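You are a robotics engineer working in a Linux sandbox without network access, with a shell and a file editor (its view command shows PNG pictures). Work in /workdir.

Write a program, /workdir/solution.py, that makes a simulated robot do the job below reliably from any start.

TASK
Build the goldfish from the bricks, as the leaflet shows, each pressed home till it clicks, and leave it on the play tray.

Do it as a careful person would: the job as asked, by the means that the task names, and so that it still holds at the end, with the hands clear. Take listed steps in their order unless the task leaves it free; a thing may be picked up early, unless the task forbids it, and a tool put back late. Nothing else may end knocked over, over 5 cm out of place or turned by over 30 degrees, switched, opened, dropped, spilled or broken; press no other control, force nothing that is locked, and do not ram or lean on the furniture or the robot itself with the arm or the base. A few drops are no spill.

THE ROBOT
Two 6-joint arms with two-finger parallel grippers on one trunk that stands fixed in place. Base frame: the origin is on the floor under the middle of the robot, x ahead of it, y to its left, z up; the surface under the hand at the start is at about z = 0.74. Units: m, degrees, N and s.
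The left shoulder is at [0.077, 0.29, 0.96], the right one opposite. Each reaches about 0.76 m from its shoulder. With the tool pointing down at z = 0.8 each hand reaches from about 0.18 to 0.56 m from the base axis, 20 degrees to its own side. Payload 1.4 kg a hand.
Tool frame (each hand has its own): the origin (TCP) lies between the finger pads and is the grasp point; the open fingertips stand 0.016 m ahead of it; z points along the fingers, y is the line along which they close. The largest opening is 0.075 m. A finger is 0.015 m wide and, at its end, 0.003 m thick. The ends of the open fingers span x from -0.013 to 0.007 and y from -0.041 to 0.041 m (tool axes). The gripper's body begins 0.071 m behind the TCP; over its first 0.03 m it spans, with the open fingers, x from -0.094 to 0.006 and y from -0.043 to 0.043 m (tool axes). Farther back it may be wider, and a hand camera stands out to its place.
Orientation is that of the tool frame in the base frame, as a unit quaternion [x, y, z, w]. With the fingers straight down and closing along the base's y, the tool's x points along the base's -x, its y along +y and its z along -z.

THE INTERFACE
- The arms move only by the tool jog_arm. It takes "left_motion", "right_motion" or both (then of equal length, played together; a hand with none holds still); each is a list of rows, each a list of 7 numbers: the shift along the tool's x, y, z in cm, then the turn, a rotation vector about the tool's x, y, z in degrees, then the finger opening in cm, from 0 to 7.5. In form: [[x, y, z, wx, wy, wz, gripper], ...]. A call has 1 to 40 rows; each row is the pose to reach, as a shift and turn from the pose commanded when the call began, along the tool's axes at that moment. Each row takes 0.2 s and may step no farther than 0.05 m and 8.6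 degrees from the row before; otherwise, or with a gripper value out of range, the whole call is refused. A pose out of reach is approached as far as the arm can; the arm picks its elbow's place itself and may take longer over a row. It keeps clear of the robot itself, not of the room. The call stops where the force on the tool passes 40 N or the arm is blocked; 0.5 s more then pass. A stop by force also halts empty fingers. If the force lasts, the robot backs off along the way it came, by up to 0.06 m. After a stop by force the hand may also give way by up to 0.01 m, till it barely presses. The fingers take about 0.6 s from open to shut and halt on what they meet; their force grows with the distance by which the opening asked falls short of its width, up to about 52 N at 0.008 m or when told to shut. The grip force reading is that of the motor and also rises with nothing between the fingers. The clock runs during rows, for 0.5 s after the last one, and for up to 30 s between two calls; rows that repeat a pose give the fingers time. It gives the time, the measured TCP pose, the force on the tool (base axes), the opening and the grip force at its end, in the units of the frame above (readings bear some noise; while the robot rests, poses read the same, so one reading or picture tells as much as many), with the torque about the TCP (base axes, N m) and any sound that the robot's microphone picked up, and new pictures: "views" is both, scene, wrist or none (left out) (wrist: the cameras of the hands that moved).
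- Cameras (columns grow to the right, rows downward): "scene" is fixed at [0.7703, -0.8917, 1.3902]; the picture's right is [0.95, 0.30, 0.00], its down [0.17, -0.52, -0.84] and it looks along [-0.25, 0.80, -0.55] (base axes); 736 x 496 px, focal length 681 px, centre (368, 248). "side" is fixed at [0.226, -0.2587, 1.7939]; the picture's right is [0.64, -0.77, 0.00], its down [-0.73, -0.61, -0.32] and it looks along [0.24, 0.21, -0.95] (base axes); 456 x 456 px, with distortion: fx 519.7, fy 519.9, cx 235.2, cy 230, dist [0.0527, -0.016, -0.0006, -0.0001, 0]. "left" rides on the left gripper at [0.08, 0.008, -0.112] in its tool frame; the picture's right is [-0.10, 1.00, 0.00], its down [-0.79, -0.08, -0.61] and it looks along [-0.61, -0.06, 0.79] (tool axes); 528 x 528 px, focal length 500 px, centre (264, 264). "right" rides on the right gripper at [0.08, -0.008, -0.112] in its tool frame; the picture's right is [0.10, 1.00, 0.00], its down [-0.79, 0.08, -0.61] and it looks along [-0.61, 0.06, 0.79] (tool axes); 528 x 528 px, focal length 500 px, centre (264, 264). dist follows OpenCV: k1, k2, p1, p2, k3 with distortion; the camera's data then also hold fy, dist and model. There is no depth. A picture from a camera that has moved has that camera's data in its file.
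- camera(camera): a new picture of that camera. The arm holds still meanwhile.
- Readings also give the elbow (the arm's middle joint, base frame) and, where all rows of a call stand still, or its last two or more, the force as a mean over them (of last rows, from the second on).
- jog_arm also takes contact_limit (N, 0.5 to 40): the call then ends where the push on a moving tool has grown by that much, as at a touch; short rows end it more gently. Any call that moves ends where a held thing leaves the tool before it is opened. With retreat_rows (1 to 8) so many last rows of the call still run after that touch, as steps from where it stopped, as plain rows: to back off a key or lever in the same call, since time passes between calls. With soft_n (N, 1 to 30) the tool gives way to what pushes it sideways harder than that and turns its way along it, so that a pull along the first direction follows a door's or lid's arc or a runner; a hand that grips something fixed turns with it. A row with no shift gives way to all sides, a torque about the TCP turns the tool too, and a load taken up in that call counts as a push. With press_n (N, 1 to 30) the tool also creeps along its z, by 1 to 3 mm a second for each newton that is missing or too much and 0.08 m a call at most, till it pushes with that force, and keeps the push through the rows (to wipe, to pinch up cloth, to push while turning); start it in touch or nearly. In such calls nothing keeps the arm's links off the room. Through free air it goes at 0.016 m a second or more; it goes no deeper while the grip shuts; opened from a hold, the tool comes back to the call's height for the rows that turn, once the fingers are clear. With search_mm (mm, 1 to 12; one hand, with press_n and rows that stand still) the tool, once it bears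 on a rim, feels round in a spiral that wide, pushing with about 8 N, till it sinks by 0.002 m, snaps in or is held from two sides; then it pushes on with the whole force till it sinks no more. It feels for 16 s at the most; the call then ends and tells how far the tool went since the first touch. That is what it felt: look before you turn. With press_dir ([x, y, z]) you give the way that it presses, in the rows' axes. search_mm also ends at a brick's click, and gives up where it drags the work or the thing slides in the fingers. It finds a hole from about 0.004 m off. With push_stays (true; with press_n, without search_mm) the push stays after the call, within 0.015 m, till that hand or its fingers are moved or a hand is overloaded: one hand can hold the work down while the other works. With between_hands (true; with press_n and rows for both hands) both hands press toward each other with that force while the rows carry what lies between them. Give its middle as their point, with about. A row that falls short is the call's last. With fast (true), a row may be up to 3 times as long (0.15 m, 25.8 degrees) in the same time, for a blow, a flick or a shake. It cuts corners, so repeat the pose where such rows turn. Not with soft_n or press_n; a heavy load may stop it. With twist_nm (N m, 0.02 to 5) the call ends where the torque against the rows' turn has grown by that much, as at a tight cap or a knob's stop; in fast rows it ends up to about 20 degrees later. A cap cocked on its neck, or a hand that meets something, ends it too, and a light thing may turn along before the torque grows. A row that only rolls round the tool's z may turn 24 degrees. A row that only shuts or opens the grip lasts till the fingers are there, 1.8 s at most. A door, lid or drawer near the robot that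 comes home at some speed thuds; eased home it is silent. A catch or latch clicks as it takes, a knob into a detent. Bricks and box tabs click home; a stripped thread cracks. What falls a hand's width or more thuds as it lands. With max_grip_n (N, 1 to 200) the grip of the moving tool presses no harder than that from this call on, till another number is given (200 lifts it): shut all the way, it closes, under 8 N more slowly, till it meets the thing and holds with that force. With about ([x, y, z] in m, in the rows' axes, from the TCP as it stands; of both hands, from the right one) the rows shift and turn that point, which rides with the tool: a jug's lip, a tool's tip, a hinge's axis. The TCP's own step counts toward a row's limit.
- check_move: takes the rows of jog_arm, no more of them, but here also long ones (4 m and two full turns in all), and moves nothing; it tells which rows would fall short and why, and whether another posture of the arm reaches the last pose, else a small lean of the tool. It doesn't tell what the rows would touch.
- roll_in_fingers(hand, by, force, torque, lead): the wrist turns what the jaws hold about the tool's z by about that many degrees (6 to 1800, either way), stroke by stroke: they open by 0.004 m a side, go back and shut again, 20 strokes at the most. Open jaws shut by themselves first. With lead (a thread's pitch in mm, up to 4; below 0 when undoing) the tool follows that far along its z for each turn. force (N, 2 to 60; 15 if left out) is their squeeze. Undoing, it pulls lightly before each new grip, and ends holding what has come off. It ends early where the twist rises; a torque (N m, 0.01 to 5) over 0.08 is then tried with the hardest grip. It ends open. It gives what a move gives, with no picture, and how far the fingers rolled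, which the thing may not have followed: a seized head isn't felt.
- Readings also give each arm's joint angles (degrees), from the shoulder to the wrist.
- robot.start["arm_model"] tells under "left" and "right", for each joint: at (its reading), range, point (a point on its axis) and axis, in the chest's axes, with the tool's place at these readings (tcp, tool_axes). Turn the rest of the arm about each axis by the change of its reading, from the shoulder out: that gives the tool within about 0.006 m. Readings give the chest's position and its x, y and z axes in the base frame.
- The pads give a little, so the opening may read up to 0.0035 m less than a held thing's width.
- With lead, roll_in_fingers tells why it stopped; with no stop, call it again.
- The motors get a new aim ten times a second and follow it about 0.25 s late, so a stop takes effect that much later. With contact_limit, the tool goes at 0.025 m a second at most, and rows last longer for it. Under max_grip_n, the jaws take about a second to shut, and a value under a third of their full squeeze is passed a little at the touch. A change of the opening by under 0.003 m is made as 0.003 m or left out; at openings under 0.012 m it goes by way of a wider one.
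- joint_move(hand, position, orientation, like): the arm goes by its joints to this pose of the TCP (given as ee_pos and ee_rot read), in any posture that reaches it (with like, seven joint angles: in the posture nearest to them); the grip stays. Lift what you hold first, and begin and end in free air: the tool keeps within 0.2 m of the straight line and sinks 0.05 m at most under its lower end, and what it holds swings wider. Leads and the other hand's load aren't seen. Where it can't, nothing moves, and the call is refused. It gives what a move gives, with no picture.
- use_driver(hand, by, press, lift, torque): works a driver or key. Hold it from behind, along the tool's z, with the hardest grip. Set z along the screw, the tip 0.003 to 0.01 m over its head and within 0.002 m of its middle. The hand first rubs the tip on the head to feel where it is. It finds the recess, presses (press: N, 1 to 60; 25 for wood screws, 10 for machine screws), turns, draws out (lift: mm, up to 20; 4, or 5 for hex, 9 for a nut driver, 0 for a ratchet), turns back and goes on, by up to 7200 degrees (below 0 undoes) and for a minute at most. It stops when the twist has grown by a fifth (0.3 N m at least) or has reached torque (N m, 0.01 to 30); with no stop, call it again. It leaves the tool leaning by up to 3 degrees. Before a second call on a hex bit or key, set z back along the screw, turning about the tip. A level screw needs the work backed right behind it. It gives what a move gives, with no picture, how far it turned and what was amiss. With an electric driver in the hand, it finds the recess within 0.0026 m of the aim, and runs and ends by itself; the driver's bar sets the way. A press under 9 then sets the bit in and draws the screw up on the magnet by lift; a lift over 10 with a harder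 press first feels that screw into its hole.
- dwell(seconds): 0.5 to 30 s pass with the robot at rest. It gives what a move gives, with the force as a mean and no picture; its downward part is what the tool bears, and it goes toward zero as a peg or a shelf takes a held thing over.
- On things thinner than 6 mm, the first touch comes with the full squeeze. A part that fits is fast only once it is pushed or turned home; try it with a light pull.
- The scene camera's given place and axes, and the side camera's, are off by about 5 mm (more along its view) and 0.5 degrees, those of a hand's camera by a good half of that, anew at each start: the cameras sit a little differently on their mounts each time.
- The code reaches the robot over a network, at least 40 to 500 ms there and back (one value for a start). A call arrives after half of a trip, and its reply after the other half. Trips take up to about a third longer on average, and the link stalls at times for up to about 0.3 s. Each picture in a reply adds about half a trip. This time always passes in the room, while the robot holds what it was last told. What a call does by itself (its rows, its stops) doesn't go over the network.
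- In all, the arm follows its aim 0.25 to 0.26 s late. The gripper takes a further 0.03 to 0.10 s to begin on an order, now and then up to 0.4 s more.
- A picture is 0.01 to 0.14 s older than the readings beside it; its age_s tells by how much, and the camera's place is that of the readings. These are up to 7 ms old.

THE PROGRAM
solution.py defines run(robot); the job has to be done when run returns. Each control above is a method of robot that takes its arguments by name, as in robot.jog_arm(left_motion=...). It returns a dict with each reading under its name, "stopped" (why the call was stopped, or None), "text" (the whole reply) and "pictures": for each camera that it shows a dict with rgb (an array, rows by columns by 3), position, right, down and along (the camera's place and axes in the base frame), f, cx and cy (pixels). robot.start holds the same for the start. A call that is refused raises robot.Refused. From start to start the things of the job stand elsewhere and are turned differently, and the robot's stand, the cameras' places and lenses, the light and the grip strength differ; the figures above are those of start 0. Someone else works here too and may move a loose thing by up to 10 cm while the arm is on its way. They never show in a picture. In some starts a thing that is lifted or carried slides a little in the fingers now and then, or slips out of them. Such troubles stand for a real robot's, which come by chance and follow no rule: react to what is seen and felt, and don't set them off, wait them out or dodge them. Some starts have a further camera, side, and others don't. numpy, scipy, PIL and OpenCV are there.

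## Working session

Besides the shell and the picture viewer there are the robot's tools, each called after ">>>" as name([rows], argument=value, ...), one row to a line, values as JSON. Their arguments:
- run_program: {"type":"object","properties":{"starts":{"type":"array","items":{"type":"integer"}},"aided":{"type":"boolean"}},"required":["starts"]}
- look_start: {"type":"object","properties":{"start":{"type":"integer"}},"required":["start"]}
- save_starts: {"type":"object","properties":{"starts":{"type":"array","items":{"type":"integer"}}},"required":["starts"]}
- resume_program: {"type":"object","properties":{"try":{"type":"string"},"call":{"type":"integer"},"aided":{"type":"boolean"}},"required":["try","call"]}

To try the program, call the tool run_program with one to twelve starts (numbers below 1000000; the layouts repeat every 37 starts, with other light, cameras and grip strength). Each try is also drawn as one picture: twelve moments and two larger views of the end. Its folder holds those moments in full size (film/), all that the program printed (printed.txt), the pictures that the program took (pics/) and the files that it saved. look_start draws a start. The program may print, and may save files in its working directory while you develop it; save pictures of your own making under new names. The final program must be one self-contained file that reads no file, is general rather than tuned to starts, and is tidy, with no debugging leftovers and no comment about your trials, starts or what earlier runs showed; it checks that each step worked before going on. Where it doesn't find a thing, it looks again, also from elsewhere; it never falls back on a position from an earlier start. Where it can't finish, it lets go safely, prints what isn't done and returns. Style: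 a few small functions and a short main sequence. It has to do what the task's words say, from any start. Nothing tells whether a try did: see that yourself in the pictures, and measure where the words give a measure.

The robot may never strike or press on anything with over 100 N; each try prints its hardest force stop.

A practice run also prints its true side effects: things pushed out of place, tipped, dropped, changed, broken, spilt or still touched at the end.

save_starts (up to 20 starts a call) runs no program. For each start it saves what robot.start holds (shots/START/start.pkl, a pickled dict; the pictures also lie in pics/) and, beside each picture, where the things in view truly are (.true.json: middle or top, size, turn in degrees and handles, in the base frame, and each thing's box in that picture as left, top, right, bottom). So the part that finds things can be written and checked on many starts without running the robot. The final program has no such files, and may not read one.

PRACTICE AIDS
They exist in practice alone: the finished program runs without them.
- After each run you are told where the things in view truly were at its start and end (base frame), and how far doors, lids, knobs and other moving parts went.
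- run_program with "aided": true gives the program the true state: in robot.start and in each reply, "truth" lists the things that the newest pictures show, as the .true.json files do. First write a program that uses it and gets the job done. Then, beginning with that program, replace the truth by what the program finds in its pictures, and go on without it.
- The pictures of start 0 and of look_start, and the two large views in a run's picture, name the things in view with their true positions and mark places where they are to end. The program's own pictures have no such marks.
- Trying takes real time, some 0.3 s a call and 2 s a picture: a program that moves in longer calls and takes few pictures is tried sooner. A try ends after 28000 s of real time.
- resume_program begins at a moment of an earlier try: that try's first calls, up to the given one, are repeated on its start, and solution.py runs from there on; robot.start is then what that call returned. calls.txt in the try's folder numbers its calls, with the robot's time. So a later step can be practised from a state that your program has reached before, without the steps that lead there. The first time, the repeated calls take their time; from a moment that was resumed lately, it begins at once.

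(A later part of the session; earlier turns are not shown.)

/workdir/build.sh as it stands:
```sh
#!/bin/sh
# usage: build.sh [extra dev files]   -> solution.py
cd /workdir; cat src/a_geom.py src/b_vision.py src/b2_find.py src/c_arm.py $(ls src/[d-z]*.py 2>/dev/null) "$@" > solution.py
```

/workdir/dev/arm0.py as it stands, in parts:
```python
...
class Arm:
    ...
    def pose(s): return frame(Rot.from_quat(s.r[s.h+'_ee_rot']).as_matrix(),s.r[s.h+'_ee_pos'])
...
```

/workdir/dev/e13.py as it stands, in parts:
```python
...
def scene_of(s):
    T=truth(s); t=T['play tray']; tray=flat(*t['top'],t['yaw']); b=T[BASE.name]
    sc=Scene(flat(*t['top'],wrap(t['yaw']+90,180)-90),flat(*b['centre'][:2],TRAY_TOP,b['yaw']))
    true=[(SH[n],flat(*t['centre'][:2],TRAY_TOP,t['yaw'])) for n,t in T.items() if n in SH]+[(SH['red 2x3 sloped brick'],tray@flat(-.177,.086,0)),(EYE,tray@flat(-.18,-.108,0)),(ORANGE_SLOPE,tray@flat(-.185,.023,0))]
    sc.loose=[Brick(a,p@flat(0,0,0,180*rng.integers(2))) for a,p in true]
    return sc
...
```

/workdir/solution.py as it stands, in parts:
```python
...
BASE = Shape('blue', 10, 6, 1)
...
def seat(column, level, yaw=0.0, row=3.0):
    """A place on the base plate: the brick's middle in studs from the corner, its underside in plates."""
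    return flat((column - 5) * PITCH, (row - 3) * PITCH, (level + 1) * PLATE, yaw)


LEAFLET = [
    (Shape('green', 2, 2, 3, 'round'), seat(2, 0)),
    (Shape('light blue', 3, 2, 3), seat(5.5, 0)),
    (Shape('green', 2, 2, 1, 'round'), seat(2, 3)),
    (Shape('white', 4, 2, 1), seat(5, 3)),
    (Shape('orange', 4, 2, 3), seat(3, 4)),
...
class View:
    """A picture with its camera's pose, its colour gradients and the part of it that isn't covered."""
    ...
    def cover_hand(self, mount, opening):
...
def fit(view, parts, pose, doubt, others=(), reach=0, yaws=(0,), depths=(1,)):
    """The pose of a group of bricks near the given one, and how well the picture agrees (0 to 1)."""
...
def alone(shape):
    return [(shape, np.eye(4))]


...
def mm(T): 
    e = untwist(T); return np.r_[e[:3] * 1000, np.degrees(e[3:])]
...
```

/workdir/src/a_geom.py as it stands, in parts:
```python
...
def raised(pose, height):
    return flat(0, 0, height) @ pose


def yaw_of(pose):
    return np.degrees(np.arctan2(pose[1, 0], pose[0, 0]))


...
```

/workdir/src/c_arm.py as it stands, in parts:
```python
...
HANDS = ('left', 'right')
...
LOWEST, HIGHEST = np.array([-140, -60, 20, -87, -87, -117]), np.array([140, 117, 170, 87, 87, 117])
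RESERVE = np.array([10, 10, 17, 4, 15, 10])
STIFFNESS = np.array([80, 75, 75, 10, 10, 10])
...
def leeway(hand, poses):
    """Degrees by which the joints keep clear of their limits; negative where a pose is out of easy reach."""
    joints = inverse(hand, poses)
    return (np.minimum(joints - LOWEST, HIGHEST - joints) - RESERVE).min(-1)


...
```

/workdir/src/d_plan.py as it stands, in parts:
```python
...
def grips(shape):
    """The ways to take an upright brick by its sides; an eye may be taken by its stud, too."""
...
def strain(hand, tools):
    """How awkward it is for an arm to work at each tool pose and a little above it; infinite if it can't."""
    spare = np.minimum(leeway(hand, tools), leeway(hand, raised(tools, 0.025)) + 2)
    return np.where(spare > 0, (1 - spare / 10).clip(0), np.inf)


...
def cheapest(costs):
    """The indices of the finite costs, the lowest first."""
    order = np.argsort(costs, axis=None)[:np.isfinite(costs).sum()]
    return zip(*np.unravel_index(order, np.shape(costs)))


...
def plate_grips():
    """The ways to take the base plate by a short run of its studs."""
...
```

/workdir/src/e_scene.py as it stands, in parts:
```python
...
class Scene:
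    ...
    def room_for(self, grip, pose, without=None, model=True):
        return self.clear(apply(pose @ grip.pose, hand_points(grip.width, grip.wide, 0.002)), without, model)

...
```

```bash
cd /workdir; python3 - <<'EOF'
s=open('src/d_plan.py').read()
s=s.replace('''    spare = np.minimum(leeway(hand, tools), leeway(hand, raised(tools, 0.025)) + 2)
    return np.where(spare > 0, (1 - spare / 10).clip(0), np.inf)
''','''    spare = np.minimum(leeway(hand, tools), leeway(hand, raised(tools, 0.025)) + 0.3)
    return np.interp(spare, [0.45, 1, 1.6], [7, 1, 0], left=np.inf)
''')
open('src/d_plan.py','w').write(s)
s=open('src/c_arm.py').read()
s=s.replace('''    """Degrees by which the joints keep clear of their limits; negative where a pose is out of easy reach."""''','''    """How far the joints keep from their limits, as a share of what they should keep in reserve."""''')
s=s.replace("(np.minimum(joints - LOWEST, HIGHEST - joints) - RESERVE).min(-1)","(np.minimum(joints - LOWEST, HIGHEST - joints) / RESERVE).min(-1)")
s=s.replace("RESERVE = np.array([10, 10, 17, 4, 15, 10])","RESERVE = np.array([10, 10, 17, 6, 15, 12])")
open('src/c_arm.py','w').write(s)
EOF
./build.sh dev/tap.py; cat > dev/e14.py <<'EOF'
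from e13 import *
for s,n in ((5,11),(20,15),(24,8)):
    sc=scene_of(s); st=steps[n]; b=[b for b in sc.loose if b.shape is st.shape][0]; G=grips(b.shape); tools=np.array([g.pose for g in G])
    print(s,b.pose[:2,3],yaw_of(b.pose))
    for h in HANDS:
        l=leeway(h,b.pose@tools); i=np.argsort(-l)[:40:8]; print(h,[(round(l[k],2).item(),G[k].tilt,sc.room_for(G[k],b.pose,b)) for k in i])
for s in (1,2,5,6,11,18,19,31):
    sc=scene_of(s); G=plate_grips(); tools=np.array([g.pose for g in G]); c=np.array([g.cost for g in G])
    C=np.array([strain(h,sc.base@tools)+c for h in HANDS])
    for h,k in cheapest(C):
        if sc.room_for(G[k],sc.base,None,False): print(s,h,C[h,k],G[k].tilt,G[k].tip*1000); break
EOF
cd dev; python3 e14.py | tail -18
```

```text
orange 2x2 sloped brick 4 [0. 0. 0.] [1 0 0] 21 [0, 180]
5 [ 0.59 -0.16] 98.0
left [(-0.35, 2, True), (-0.35, 30, True), (-0.35, 2, True), (-0.35, 16, True), (-1.45, -12, True)]
right [(4.34, 42, True), (-0.35, 16, True), (-0.35, 42, True), (-0.35, 9, True), (-0.35, 9, True)]
20 [0.66 0.04] -109.99999999999999
left [(1.57, 42, True), (-0.35, -5, True), (-0.35, 2, True), (-0.35, 16, True), (-0.35, 23, True)]
right [(-0.35, 42, True), (-0.35, 9, True), (-0.35, 42, True), (-0.35, 30, True), (-0.35, 23, True)]
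24 [0.6  0.01] -79.0
left [(1.87, 42, True), (-0.35, 2, True), (-0.35, 23, True), (-0.35, 36, True), (-0.35, 16, True)]
right [(2.43, 42, True), (-0.35, 2, True), (-0.35, 23, True), (-0.35, -5, True), (-0.35, 16, True)]
1 0 1.676405891596 2 [-72.4  -24.     7.01]
2 1 2.016380894048103 16 [ 24.   -36.8    8.45]
5 0 2.348945698711782 16 [-56.   -36.8    8.45]
6 0 2.519368068447605 16 [-56.   -36.8    8.45]
11 0 0.385171547480876 2 [-8.4  -8.    7.01]
18 0 2.7318653960765538 16 [-56.   -36.8    8.45]
19 1 2.7520036571755124 16 [ 56.   -36.8    8.45]
31 0 2.369742345345138 16 [-40.   -36.8    8.45]
```

```bash
cd /workdir; cat >> dev/common.py <<'EOF'
def load_run(d):
    """log, notes and a function that gives call i's picture of a camera"""
    d=glob.glob(f'/workdir/runs/{d}')[0]
    log,notes=pickle.load(open(d+'/log.pkl','rb')); index={}
    for f in sorted(glob.glob(d+'/pics/*.json')):
        j=json.load(open(f))
        if 'position' in j: index[(f.split('_')[-1][:-5],tuple(j['position']),j.get('age_s'))]=f[:-5]+'.png'
    def pic(i,c):
        p=dict(log[i][2]['pictures'][c]); p['rgb']=cv2.imread(index[(c,tuple(p['position']),p.get('age_s'))])[...,::-1]; return p
    return log,notes,pic
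EOF
cat > dev/e15.py <<'EOF'
from common import *
import solution
from solution import *
def regrad(v,f,s):
    light=cv2.GaussianBlur(f(v.rgb.astype(np.float32)),(0,0),s); v.gx,v.gy=cv2.Sobel(light,-1,1,0,scale=1/8),cv2.Sobel(light,-1,0,1,scale=1/8)
def localnorm(v,gamma):
    x=(v.rgb.astype(np.float32)+20)**gamma; n=cv2.GaussianBlur(x,(0,0),12)*gamma
    light=cv2.GaussianBlur(x,(0,0),.9); v.gx,v.gy=cv2.Sobel(light,-1,1,0,scale=1/8)/n,cv2.Sobel(light,-1,0,1,scale=1/8)/n
shape,place=LEAFLET[5][0],seat(5.5,0)
for s,sel in ((29,range(8,14)),(66,range(16,22)),(103,range(9,15)),(103,[16,17,18,20,21])):
    log,notes,pic=load_run(f'010_start{s}')
    for name,f in (('log',lambda v:0),('g1',lambda v:localnorm(v,1)),('g1.5',lambda v:localnorm(v,1.5)),('g2.2',lambda v:localnorm(v,2.2))):
        out=[]
        for i,tag,held,base,rel,err,mount in notes:
            if i not in sel: continue
            tool=base@place@rel@inv(held); v=View(pic(i,'right'),tool@mount); v.cover_hand(mount,.0307); f(v)
            b,m1=fit(v,alone(shape),tool@held,[.002]*3+[.03]*3); B,m2=fit(v,alone(BASE),base,[.01]*3+[.1]*3,[(shape,b)])
            out.append(np.r_[mm(inv(B@place)@b),m1,m2])
        print(s,name,np.mean(out,0),np.std(out,0)[:6])
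EOF
cd dev; python3 e15.py
```

```text
29 log [-0.33  1.91  4.68  0.18  0.09  0.09  0.59  0.68] [0.7  0.73 0.06 0.14 0.16 0.04]
29 g1 [-0.26  1.93  4.59  0.23  0.07  0.14  0.59  0.64] [0.69 0.73 0.06 0.14 0.17 0.05]
29 g1.5 [-0.23  1.95  4.55  0.25  0.07  0.16  0.59  0.62] [0.7  0.72 0.05 0.15 0.17 0.04]
29 g2.2 [-0.21  1.95  4.53  0.26  0.08  0.18  0.58  0.59] [0.7  0.72 0.05 0.14 0.17 0.04]
66 log [-0.41  0.02  2.07  0.08  0.2   0.17  0.61  0.69] [0.01 0.01 0.05 0.11 0.06 0.02]
66 g1 [-0.3   0.02  1.96  0.09  0.14  0.16  0.61  0.65] [0.01 0.01 0.05 0.12 0.06 0.02]
66 g1.5 [-0.25  0.03  1.91  0.1   0.13  0.16  0.61  0.63] [0.   0.01 0.05 0.13 0.06 0.01]
66 g2.2 [-0.2   0.04  1.86  0.12  0.13  0.17  0.6   0.59] [0.01 0.01 0.05 0.13 0.06 0.02]
103 log [-1.89  0.66  4.61  0.3   0.11  0.04  0.59  0.67] [0.45 0.62 0.07 0.17 0.15 0.1 ]
103 g1 [-1.84  0.66  4.55  0.29  0.11  0.05  0.59  0.64] [0.43 0.62 0.06 0.17 0.14 0.12]
103 g1.5 [-1.82  0.66  4.52  0.29  0.13  0.05  0.59  0.61] [0.43 0.62 0.06 0.16 0.14 0.1 ]
103 g2.2 [-1.79  0.66  4.49  0.27  0.13  0.05  0.58  0.58] [0.45 0.63 0.07 0.16 0.15 0.1 ]
103 log [-0.17 -0.03  3.04  0.95  0.49  0.03  0.58  0.67] [0.03 0.04 0.44 0.58 0.37 0.09]
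103 g1 [-0.14 -0.02  2.99  0.96  0.5   0.05  0.58  0.63] [0.03 0.03 0.44 0.54 0.37 0.09]
103 g1.5 [-0.1  -0.01  2.95  0.95  0.5   0.04  0.58  0.61] [0.04 0.02 0.45 0.54 0.37 0.08]
103 g2.2 [-0.07 -0.01  2.91  0.94  0.5   0.04  0.57  0.58] [0.04 0.03 0.44 0.58 0.38 0.08]
```

```bash
cd /workdir && cat build.sh && wc -l src/* dev/*.py && cat src/a_geom.py
```

```text
#!/bin/sh
# usage: build.sh [extra dev files]   -> solution.py
cd /workdir; cat src/a_geom.py src/b_vision.py src/b2_find.py src/c_arm.py $(ls src/[d-z]*.py 2>/dev/null) "$@" > solution.py
   183 src/a_geom.py
   121 src/b2_find.py
   162 src/b_vision.py
   192 src/c_arm.py
   157 src/d_plan.py
    46 src/e_scene.py
    52 dev/arm0.py
   156 dev/c_arm_old.py
    24 dev/common.py
    17 dev/e1.py
    34 dev/e10.py
     7 dev/e11.py
    43 dev/e12.py
    28 dev/e13.py
    11 dev/e14.py
    19 dev/e15.py
    30 dev/e2.py
    38 dev/e3.py
    16 dev/e4.py
    20 dev/e5.py
    24 dev/e6.py
    55 dev/e7.py
    14 dev/e8.py
    21 dev/e9.py
    37 dev/kin.py
    19 dev/m1.py
    15 dev/m2.py
    24 dev/m3.py
     9 dev/m4.py
    54 dev/m5.py
    22 dev/tap.py
   132 dev/vis0.py
    32 dev/x2.py
    84 dev/x3.py
    81 dev/x4.py
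  1979 total
"""Builds the brick goldfish on the blue base plate with two soft arms and their hand cameras."""
from functools import cache
from itertools import product

import cv2
import numpy as np
from numpy.linalg import inv, norm
from scipy.spatial.transform import Rotation

# ---------------------------------------------------------------- frames

UP = np.array([0.0, 0.0, 1.0])


def frame(rot=np.eye(3), pos=(0, 0, 0)):
    pose = np.eye(4)
    pose[:3, :3], pose[:3, 3] = rot, pos
    return pose


def turn(axes, degrees):
    return Rotation.from_euler(axes, degrees, degrees=True).as_matrix()


def flat(x, y, z, yaw=0.0):
    return frame(turn('z', yaw), (x, y, z))


def twist(step):
    return frame(Rotation.from_rotvec(step[3:]).as_matrix(), step[:3])


def untwist(pose):
    return np.r_[pose[:3, 3], Rotation.from_matrix(pose[:3, :3]).as_rotvec()]


def apply(pose, points):
    return points @ pose[:3, :3].T + pose[:3, 3]


def raised(pose, height):
    return flat(0, 0, height) @ pose


def yaw_of(pose):
    return np.degrees(np.arctan2(pose[1, 0], pose[0, 0]))


def lean_of(pose):
    return np.degrees(np.arccos(np.clip(pose[2, 2], -1, 1)))


def wrap(angle, period=360.0):
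    return (angle + period / 2) % period - period / 2


def segment(a, b, step=0.002):
    """Points on a straight edge, each with the edge's direction."""
    a, b = np.array(a, float), np.array(b, float)
    count = max(int(norm(b - a) / step), 1)
    along = (np.arange(count)[:, None] + 0.5) / count
    return np.hstack([a + along * (b - a), np.tile((b - a) / norm(b - a), (count, 1))])


def circle(x, y, z, radius, count):
    a = (np.arange(count) + 0.5) * 2 * np.pi / count
    return np.stack([x + radius * np.cos(a), y + radius * np.sin(a), z + 0 * a,
                     -np.sin(a), np.cos(a), 0 * a], 1)


# ---------------------------------------------------------------- bricks

PITCH, PLATE, SEAM = 0.016, 0.0064, 0.00025
STUD_HEIGHT, STUD_RADIUS, STUD_BORE = 0.004, 0.00468, 0.00288
TRAY_TOP, TRAY_HALF = 0.744, np.array([0.317, 0.137])


class Shape:
    """A kind of brick. Origin: the middle of its underside; a slope runs down toward +x."""

    def __init__(self, colour, length, width, plates, form='box'):
        self.colour, self.length, self.width, self.form = colour, length, width, form
        self.name = f"{colour} {width}x{length} " + {'box': '', 'round': 'round ', 'slope': 'sloped '}[form] \
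            + ('plate' if plates == 1 else 'brick')
        a, b, h = length * PITCH / 2 - SEAM, width * PITCH / 2 - SEAM, plates * PLATE
        self.height, self.extent = h, np.array([a, b, (h + STUD_HEIGHT) / 2])
        self.middle = self.extent * UP
        self.period = 360 if form == 'slope' else 180 if length > width else 90 if length > 1 else 30
        self.studs = np.array([((i - (length - 1) / 2) * PITCH, (j - (width - 1) / 2) * PITCH)
                               for i in range(1 if form == 'slope' else length) for j in range(width)])
        self.cylinders = np.array([(x, y, STUD_RADIUS, h, h + STUD_HEIGHT) for x, y in self.studs]
                                  + [(0, 0, a, 0, h)] * (form == 'round'))
        edges, planes = [], []
        if form == 'round':
            edges += [circle(0, 0, z, a, 24 * length) for z in (0, h)]
            self.corners = np.vstack(edges)[::3, :3]
        else:
            front = [(a, PLATE), (PITCH - SEAM - a, h)] if form == 'slope' else [(a, h)]
            profile = [(-a, 0), (a, 0), *front, (-a, h)]
            planes += [(0, 1, 0, b), (0, -1, 0, b)]
            for (x0, z0), (x1, z1) in zip(profile, profile[1:] + profile[:1]):
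                edges += [segment((x0, y, z0), (x1, y, z1)) for y in (-b, b)]
                edges.append(segment((x0, -b, z0), (x0, b, z0)))
                normal = np.array([z1 - z0, 0, x0 - x1]) / np.hypot(z1 - z0, x0 - x1)
                planes.append((*normal, normal @ (x0, 0, z0)))
            self.corners = np.array([(x, y, z) for x, z in profile for y in (-b, b)])
        for x, y in self.studs:
            edges += [circle(x, y, h + STUD_HEIGHT, STUD_RADIUS, 16), circle(x, y, h, STUD_RADIUS, 16),
                      circle(x, y, h + STUD_HEIGHT, STUD_BORE, 16)]
        self.edges, self.planes = np.vstack(edges), np.array(planes)

    def outline(self, eye):
        """The fixed edges, and the flanks of the round parts as they show from `eye`."""
        x, y, radius, low, high = self.cylinders.T
        bearing = np.arctan2(eye[1] - y, eye[0] - x)
        spread = np.arccos(np.minimum(radius / np.hypot(eye[0] - x, eye[1] - y), 1))
        edges = [self.edges]
        for a in (bearing - spread, bearing + spread):
            for share in (np.arange(8) + 0.5) / 8:
                keep = (high - low > 0.005) | (int(share * 8) % 4 == 2)
                edges.append(np.stack([x + radius * np.cos(a), y + radius * np.sin(a),
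                                       low + share * (high - low), 0 * a, 0 * a, 1 + 0 * a], 1)[keep])
        return np.vstack(edges)

    def hides(self, points, eye, grow):
        """Which of the points this brick, grown by `grow`, covers as seen from `eye`."""
        ray, (x, y, radius, low, high) = eye - points + 1e-9, self.cylinders.T
        dx, dy = points[:, :1] - x, points[:, 1:2] - y
        a, b = ray[:, :1] ** 2 + ray[:, 1:2] ** 2, dx * ray[:, :1] + dy * ray[:, 1:2]
        root = np.sqrt(np.maximum(b * b - a * (dx * dx + dy * dy - (radius + grow) ** 2), 0))
        below, above = (low - grow - points[:, 2:]) / ray[:, 2:], (high + grow - points[:, 2:]) / ray[:, 2:]
        enter = np.maximum((-b - root) / a, np.minimum(below, above)).clip(0)
        leave = np.minimum((-b + root) / a, np.maximum(below, above)).clip(None, 1)
        hidden = (enter < leave).any(1)
        if len(self.planes):
            rate = ray @ self.planes[:, :3].T
            cross = (self.planes[:, 3] + grow - points @ self.planes[:, :3].T) / rate
            hidden |= np.where(rate < 0, cross, 0).max(1).clip(0) < np.where(rate > 0, cross, 1).min(1).clip(None, 1)
        return hidden

    def touches(self, points, grow):
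        """Whether any of the points lies in this brick, grown by `grow`."""
        points = points[(np.abs(points - self.middle) < self.extent + grow).all(1)]
        if not len(points):
            return False
        x, y, radius, low, high = self.cylinders.T
        inside = (np.hypot(points[:, :1] - x, points[:, 1:2] - y) < radius + grow) \
            & (points[:, 2:] > low - grow) & (points[:, 2:] < high + grow)
        return inside.any() or (len(self.planes) > 0
                                and (points @ self.planes[:, :3].T < self.planes[:, 3] + grow).all(1).any())


BASE = Shape('blue', 10, 6, 1)
ORANGE_SLOPE = Shape('orange', 2, 2, 3, 'slope')
EYE = Shape('black', 1, 1, 3, 'round')


def seat(column, level, yaw=0.0, row=3.0):
    """A place on the base plate: the brick's middle in studs from the corner, its underside in plates."""
    return flat((column - 5) * PITCH, (row - 3) * PITCH, (level + 1) * PLATE, yaw)


LEAFLET = [
    (Shape('green', 2, 2, 3, 'round'), seat(2, 0)),
    (Shape('light blue', 3, 2, 3), seat(5.5, 0)),
    (Shape('green', 2, 2, 1, 'round'), seat(2, 3)),
    (Shape('white', 4, 2, 1), seat(5, 3)),
    (Shape('orange', 4, 2, 3), seat(3, 4)),
    (Shape('orange', 3, 2, 3), seat(6.5, 4)),
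    (Shape('yellow', 4, 2, 1), seat(5, 7, 90)),
    (Shape('orange', 4, 2, 1), seat(2, 7)),
    (Shape('orange', 3, 2, 1), seat(7.5, 7)),
    (ORANGE_SLOPE, seat(3, 8, 180)),
    (Shape('orange', 2, 2, 3), seat(5, 8)),
    (Shape('red', 2, 2, 3, 'slope'), seat(1, 8)),
    (Shape('white', 2, 1, 3), seat(6.5, 8, 90)),
    (EYE, seat(7.5, 8, row=2.5)),
    (EYE, seat(7.5, 8, row=3.5)),
    (Shape('red', 3, 2, 3, 'slope'), seat(4.5, 11, 180)),
    (ORANGE_SLOPE, seat(7, 11)),
]
```

```bash
cd /workdir && cat src/b_vision.py src/b2_find.py
```

```text
# ---------------------------------------------------------------- fitting outlines to pictures

# A finger's rim in tool axes, y counted outward from its inner face: up the flared side, over the tip, down its back.
FINGER = np.array([(-28.5, 0.5, -10), (-6.6, 0.1, 15.9), (4.8, 0.1, 16), (5.5, 2.6, 16),
                   (5.7, 7.45, -11.4), (6.2, 14.7, -30)]) / 1000
FINGER_ROOT = np.array([(6.5, 30, -56), (-67, 30, -56), (-67, 0, -56), (6.5, 0, -56)]) / 1000
GRIPPER_ROW = 400


def finger(points, opening, side):
    return (points + (0, opening / 2, 0)) * (1, side, 1)


def camera_pose(picture):
    axes = np.stack([picture['right'], picture['down'], picture['along']], 1)
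    return frame(Rotation.from_matrix(axes).as_matrix(), picture['position'])


def sample(image, pixels):
    pixels = pixels.astype(np.float32)
    return cv2.remap(image, pixels[..., 0], pixels[..., 1], cv2.INTER_LINEAR)


class View:
    """A picture with its camera's pose, its colour gradients and the part of it that isn't covered."""

    def __init__(self, picture, pose=None):
        self.rgb, self.focal = np.ascontiguousarray(picture['rgb']), picture['f']
        self.centre = np.array([picture['cx'], picture['cy']]) - 0.5
        self.pose = camera_pose(picture) if pose is None else pose
        light = cv2.GaussianBlur(np.log(self.rgb.astype(np.float32) + 20), (0, 0), 0.9)
        self.gx, self.gy = cv2.Sobel(light, -1, 1, 0, scale=1 / 8), cv2.Sobel(light, -1, 0, 1, scale=1 / 8)
        self.free = np.zeros(self.rgb.shape[:2], np.uint8)
        self.free[4:-4, 4:-4] = 1
        self.slants = None

    def pixels(self, points):
        """Where points given in the camera's axes show."""
        return points[..., :2] / np.maximum(points[..., 2:], 0.01) * self.focal + self.centre

    def show(self, points):
        return self.pixels(apply(inv(self.pose), points))

    def cover_hand(self, mount, opening):
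        self.free[GRIPPER_ROW:] = 0
        for side in (1, -1):
            for piece in (FINGER[:5], np.r_[FINGER[[0, 4, 5]], FINGER_ROOT]):
                corners = self.pixels(apply(inv(mount), finger(piece, opening, side)))
                hull = cv2.convexHull(np.round(corners).astype(np.int32))
                cv2.fillConvexPoly(self.free, hull, 0)
                cv2.polylines(self.free, [hull], True, 0, 7)

    def edge_maps(self):
        """For eight directions, how clearly an edge facing that way runs through each pixel."""
        if self.slants is None:
            maps = []
            for angle in np.arange(8, dtype=np.float32) * np.float32(np.pi / 8):
                c, s = np.cos(angle), np.sin(angle)
                clear = (norm(self.gx * c + self.gy * s, axis=2) - norm(self.gx * s - self.gy * c, axis=2)).clip(0)
                maps.append(np.where(self.free, cv2.GaussianBlur(clear / (clear + 0.03), (0, 0), 1.2), 0.1))
            self.slants = np.array(maps, np.float32)
        return self.slants


def visible_edges(view, parts, pose, others=()):
    """Edge points of the parts, in the axes of `pose`, that neither they nor the others hide."""
    eye, edges = apply(inv(pose), view.pose[:3, 3]), []
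    for shape, place in parts:
        own = shape.outline(apply(inv(place), eye))
        edges.append(np.hstack([apply(place, own[:, :3]), own[:, 3:] @ place[:3, :3].T]))
    edges = np.vstack(edges)
    edges = edges[sample(view.free, view.show(apply(pose, edges[:, :3]))[None])[0] > 0]
    screens = [(shape, inv(place), -0.0002) for shape, place in parts]
    for shape, into, grow in screens + [(shape, inv(place) @ pose, 0.001) for shape, place in others]:
        edges = edges[~shape.hides(apply(into, edges[:, :3]), apply(into, eye), grow)]
    return edges


def project(view, edges, pose):
    into = inv(view.pose) @ pose
    points = apply(into, edges[:, :3])
    pixels = view.pixels(points)
    along = view.pixels(points + 1e-4 * edges[:, 3:] @ into[:3, :3].T) - pixels
    return points, pixels, along[:, ::-1] * (1, -1) / (norm(along, axis=1)[:, None] + 1e-12)


def nearest_edges(view, pixels, normals, spread):
    """How far along each normal the picture has a like edge, and how well that one agrees."""
    offsets = np.arange(-np.ceil(2.5 * spread) - 1, np.ceil(2.5 * spread) + 1.01, 0.5)
    spots = pixels[:, None] + offsets[:, None] * normals[:, None]
    gx, gy = sample(view.gx, spots), sample(view.gy, spots)
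    nx, ny = normals.astype(np.float32).T[:, :, None, None]
    across, along = norm(gx * nx + gy * ny, axis=2), norm(gx * ny - gy * nx, axis=2)
    clear = (across - along).clip(0)[:, 1:-1]
    peak = (across[:, 1:-1] >= across[:, :-2]) & (across[:, 1:-1] > across[:, 2:])
    merit = peak * clear / (clear + 0.05) * np.exp(-0.5 * (offsets[1:-1] / spread) ** 2)
    rows, best = np.arange(len(pixels)), merit.argmax(1)
    a, b, c = (across[rows, best + k] for k in range(3))
    return offsets[best + 1] + 0.25 * np.clip((a - c) / (a - 2 * b + c - 1e-9), -1, 1), merit[rows, best]


def snap(view, edges_at, pose, doubt, prior=None, spreads=(3, 3, 2, 2, 1.5, 1.5, 1, 1, 1, 1)):
    """Pulls a pose onto the picture's edges. `doubt`: how far it may be from the prior (m, rad; own axes)."""
    prior, stiffness = pose if prior is None else prior, np.diag(np.asarray(doubt, float) ** -2)
    for count, spread in enumerate(spreads):
        if count % 4 == 0:
            edges = edges_at(pose)
        if len(edges) < 20:
            return pose, 0.0
        points, pixels, normals = project(view, edges, pose)
        shift, weight = nearest_edges(view, pixels, normals, spread)
        pull = np.c_[normals, -(normals * points[:, :2]).sum(1) / points[:, 2]] * view.focal / points[:, 2:]
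        pull = pull @ view.pose[:3, :3].T @ pose[:3, :3]
        rates = np.c_[pull, np.cross(edges[:, :3], pull)]
        pose = pose @ twist(np.linalg.solve((rates.T * weight) @ rates + stiffness,
                                            (rates.T * weight) @ shift - stiffness @ untwist(inv(prior) @ pose)))
    return pose, float(weight.mean())


def slide(view, edges, pose, reach):
    """The pose shifted across the picture by up to `reach` pixels to where its edges agree best."""
    if len(edges) < 20:
        return pose, 0.0
    points, pixels, normals = project(view, edges[::len(edges) // 700 + 1], pose)
    maps = np.pad(view.edge_maps(), ((0, 0), (reach, reach), (reach, reach)), constant_values=0.1)
    slants = np.round(np.arctan2(normals[:, 1], normals[:, 0]) / np.pi * 8).astype(int) % 8
    size, total = 2 * reach + 1, 0
    for (x, y), slant in zip(np.round(pixels).astype(int).clip(0, np.array(view.free.shape[::-1]) - 1), slants):
        total = total + maps[slant, y:y + size, x:x + size]
    y, x = np.unravel_index(total.argmax(), total.shape)
    shift = view.pose[:3, :2] @ (x - reach, y - reach) * points[:, 2].mean() / view.focal
    return frame(pos=shift) @ pose, float(total[y, x]) / len(pixels)


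def fit(view, parts, pose, doubt, others=(), reach=0, yaws=(0,), depths=(1,)):
    """The pose of a group of bricks near the given one, and how well the picture agrees (0 to 1)."""
    def edges_at(place):
        return visible_edges(view, parts, place, others)

    start = pose
    if reach:
        eye = view.pose[:3, 3]
        guesses = [frame(pos=(pose[:3, 3] - eye) * (depth - 1)) @ pose @ flat(0, 0, 0, yaw)
                   for yaw in yaws for depth in depths]
        start = max((slide(view, edges_at(guess), guess, reach) for guess in guesses), key=lambda hit: hit[1])[0]
    return snap(view, edges_at, start, doubt, prior=pose)


def alone(shape):
    return [(shape, np.eye(4))]


def calibrate(view, tool, opening):
    """The camera's true place on the hand, from where the fingers show in its picture."""
    rims = [finger(FINGER, opening, side) for side in (1, -1)]
    edges = np.vstack([segment(a, b, 0.001) for rim in rims for a, b in zip(rim, rim[1:])])
    guesses = [frame(pos=view.pose[:3, 2] * depth) @ tool for depth in np.arange(-3, 4) * 0.003]
    start = max((slide(view, edges, guess, 30) for guess in guesses), key=lambda hit: hit[1])[0]
    seen, merit = snap(view, lambda _: edges, start, [0.003] * 3 + [0.004] * 3, prior=tool)
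    return inv(seen) @ view.pose, merit




# ---------------------------------------------------------------- finding things

# Range of hue and least saturation, with the tray taken as neutral grey.
HUES = {'red': (-15, 12, 0.4), 'orange': (12, 32, 0.48), 'yellow': (32, 55, 0.58), 'green': (95, 165, 0.25),
        'light blue': (175, 212, 0.2), 'blue': (212, 245, 0.3)}
PATCHY = ('white', 'black')  # Shade or glare makes parts of these look like the tray.
TRAY_CORNERS = np.array([(1, 1, 0), (-1, 1, 0), (-1, -1, 0), (1, -1, 0)]) * (*TRAY_HALF, 0)


class Brick:
    """A loose brick, with how surely it was recognised."""

    def __init__(self, shape, pose, score=1.0):
        self.shape, self.pose, self.score = shape, pose, score


def from_above(view):
    """The picture as a camera straight over the table would show things that lie on it."""
    size, height, focal = np.array([400, 240]), 10.0, 2500.0
    pose = frame(np.array([[0, 1, 0], [1, 0, 0], [0, 0, -1]]), (0.5, 0, TRAY_TOP + height))
    corners = apply(flat(0.5, 0, TRAY_TOP), TRAY_CORNERS)
    wanted = apply(inv(pose), corners)[:, :2] / height * focal + size / 2 - 0.5
    warp = cv2.getPerspectiveTransform(np.float32(view.show(corners)), np.float32(wanted))
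    rgb = cv2.warpPerspective(cv2.GaussianBlur(view.rgb, (0, 0), 0.7), warp, size, borderMode=cv2.BORDER_REPLICATE)
    above = View({'rgb': rgb, 'f': focal, 'cx': size[0] / 2, 'cy': size[1] / 2}, pose)
    above.free = cv2.warpPerspective(view.free, warp, size)
    return above


def find_tray(view):
    """The tray's pose, its y axis pointing away from the robot, and how clearly its rim shows."""
    above = from_above(view)
    rim = np.vstack([segment(a, b, 0.008) for a, b in zip(TRAY_CORNERS, np.roll(TRAY_CORNERS, 1, 0))])
    hits = (slide(above, rim, flat(0.5, 0, TRAY_TOP, yaw), 80) for yaw in np.arange(-150, -30, 1.0))
    return max(hits, key=lambda hit: hit[1])


def silhouette(view, points, grow=0):
    mask, hull = np.zeros_like(view.free), cv2.convexHull(np.round(view.show(points)).astype(np.int32))
    cv2.fillConvexPoly(mask, hull, 1)
    return cv2.polylines(mask, [hull], True, 1, 2 * grow + 1)


def colour_masks(view, tray):
    """For each brick colour, the pixels that have it."""
    rgb = cv2.GaussianBlur(view.rgb, (0, 0), 1)
    grid = np.mgrid[-0.9:0.9:60j, -0.85:0.85:25j, 0:1].reshape(3, -1).T * (*TRAY_HALF, 0)
    spots = view.show(apply(tray, grid))[None]
    shades = sample(rgb, spots)[sample(view.free, spots) > 0] + 1.0
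    shades = shades[shades.max(1) < 1.6 * shades.min(1)]
    grey = np.median(shades, 0) if len(shades) > 10 else np.array([155, 143, 131])
    hue, saturation, value = cv2.split(cv2.cvtColor((rgb / grey).astype(np.float32), cv2.COLOR_RGB2HSV))
    hue = (hue + 60) % 360 - 60
    masks = {name: (low < hue) & (hue <= high) & (saturation > least) for name, (low, high, least) in HUES.items()}
    neutral = ((saturation < 0.2) & (view.free > 0)).astype(np.float32)
    around = cv2.blur(value * neutral, (101, 101)) / (cv2.blur(neutral, (101, 101)) + 1e-6)
    masks['white'] = (saturation < 0.17) & (value > 1.17 * around)
    masks['black'] = (saturation < 0.4) & (value < 0.58 * around)
    masks = {name: cv2.morphologyEx(np.uint8(mask) & view.free, cv2.MORPH_OPEN, np.ones((3, 3)))
             for name, mask in masks.items()}
    return {name: cv2.morphologyEx(mask, cv2.MORPH_CLOSE, np.ones((7, 7) if name in PATCHY else (3, 3)))
            for name, mask in masks.items()}


def overlays(view, blob, shape, rotations):
    """For each rotation, the brick's pose on the tray that covers the blob best, and the share of it explained."""
    left, top, width, height = cv2.boundingRect(blob)
    eye, pad = view.pose[:3, 3], max(width, height, 100) // 2
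    field = np.pad(blob[top:top + height, left:left + width], pad)
    field = np.float32(np.where(field, 1, -0.1 if shape.colour in PATCHY else -1))
    field *= np.pad(view.free, pad)[top:top + len(field), left:left + field.shape[1]]

    def under(pixel, rotation):
        ray = view.pose[:3, :3] @ np.r_[(pixel - view.centre) / view.focal, 1]
        level = TRAY_TOP + np.abs(rotation[2]) @ shape.extent
        return frame(rotation, eye + ray * (level - eye[2]) / min(ray[2], -0.05) - rotation @ shape.middle)

    middle = np.array([left + width / 2, top + height / 2])
    for rotation in rotations:
        corners = view.show(apply(under(middle, rotation), shape.corners))
        size = np.ceil(np.ptp(corners, axis=0)[::-1]).astype(int) + 1
        if (size <= field.shape).all():
            stamp = np.zeros(size, np.float32)
            cv2.fillConvexPoly(stamp, cv2.convexHull(np.round(corners - corners.min(0)).astype(np.int32)), 1)
            _, best, _, spot = cv2.minMaxLoc(cv2.matchTemplate(field, stamp, cv2.TM_CCORR))
            yield best / blob.sum(), under(middle + spot + (left - pad, top - pad) - corners.min(0), rotation)


def explain(view, blob, shapes, rotations):
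    """The brick that a blob of colour most likely is, or None."""
    guesses = [(share, shape, pose) for shape in shapes for share, pose in overlays(view, blob, shape, rotations(shape))]
    reach = 16 if shapes[0].colour in PATCHY else 6
    guesses = sorted((guess for guess in guesses if guess[0] > 0.15), key=lambda guess: -guess[0])
    guesses = [(*slide(view, visible_edges(view, alone(shape), pose), pose, reach), share, shape)
               for share, shape, pose in guesses[:48] if share > guesses[0][0] - 0.3]
    bricks = []
    for pose, _, share, shape in sorted(guesses, key=lambda guess: -guess[1] * (guess[2] + 0.5))[:6]:
        pose, merit = fit(view, alone(shape), pose, [0.004] * 3 + [0.015, 0.015, 0.1])
        bricks.append(Brick(shape, pose, merit * (share + 0.5)))
    return max(bricks, key=lambda brick: brick.score, default=None)


def upright(shape):
    return [turn('z', yaw) for yaw in ([0] if shape is EYE else np.arange(0, shape.period, 3 if shape is BASE else 7.5))]


def detect(view, mask, shapes):
    """The bricks of these shapes that a colour's mask shows."""
    bricks, blobs = [], [*cv2.findContours(mask, cv2.RETR_EXTERNAL, cv2.CHAIN_APPROX_SIMPLE)[0]]
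    while blobs:
        blob = cv2.drawContours(np.zeros_like(mask), [blobs.pop()], 0, 1, -1)
        cut = (cv2.dilate(blob, np.ones((9, 9))) > view.free).sum() > 25
        brick = explain(view, blob, shapes, upright) if blob.sum() > 60 and (BASE in shapes or not cut) else None
        if brick and brick.score > (0.42 if brick.shape is BASE else 0.52):
            bricks.append(brick)
            rest = np.uint8(blob > silhouette(view, apply(brick.pose, brick.shape.corners), 4))
            if 0.25 < rest.sum() / blob.sum() < 0.85:
                blobs += cv2.findContours(rest, cv2.RETR_EXTERNAL, cv2.CHAIN_APPROX_SIMPLE)[0]
    return bricks
```

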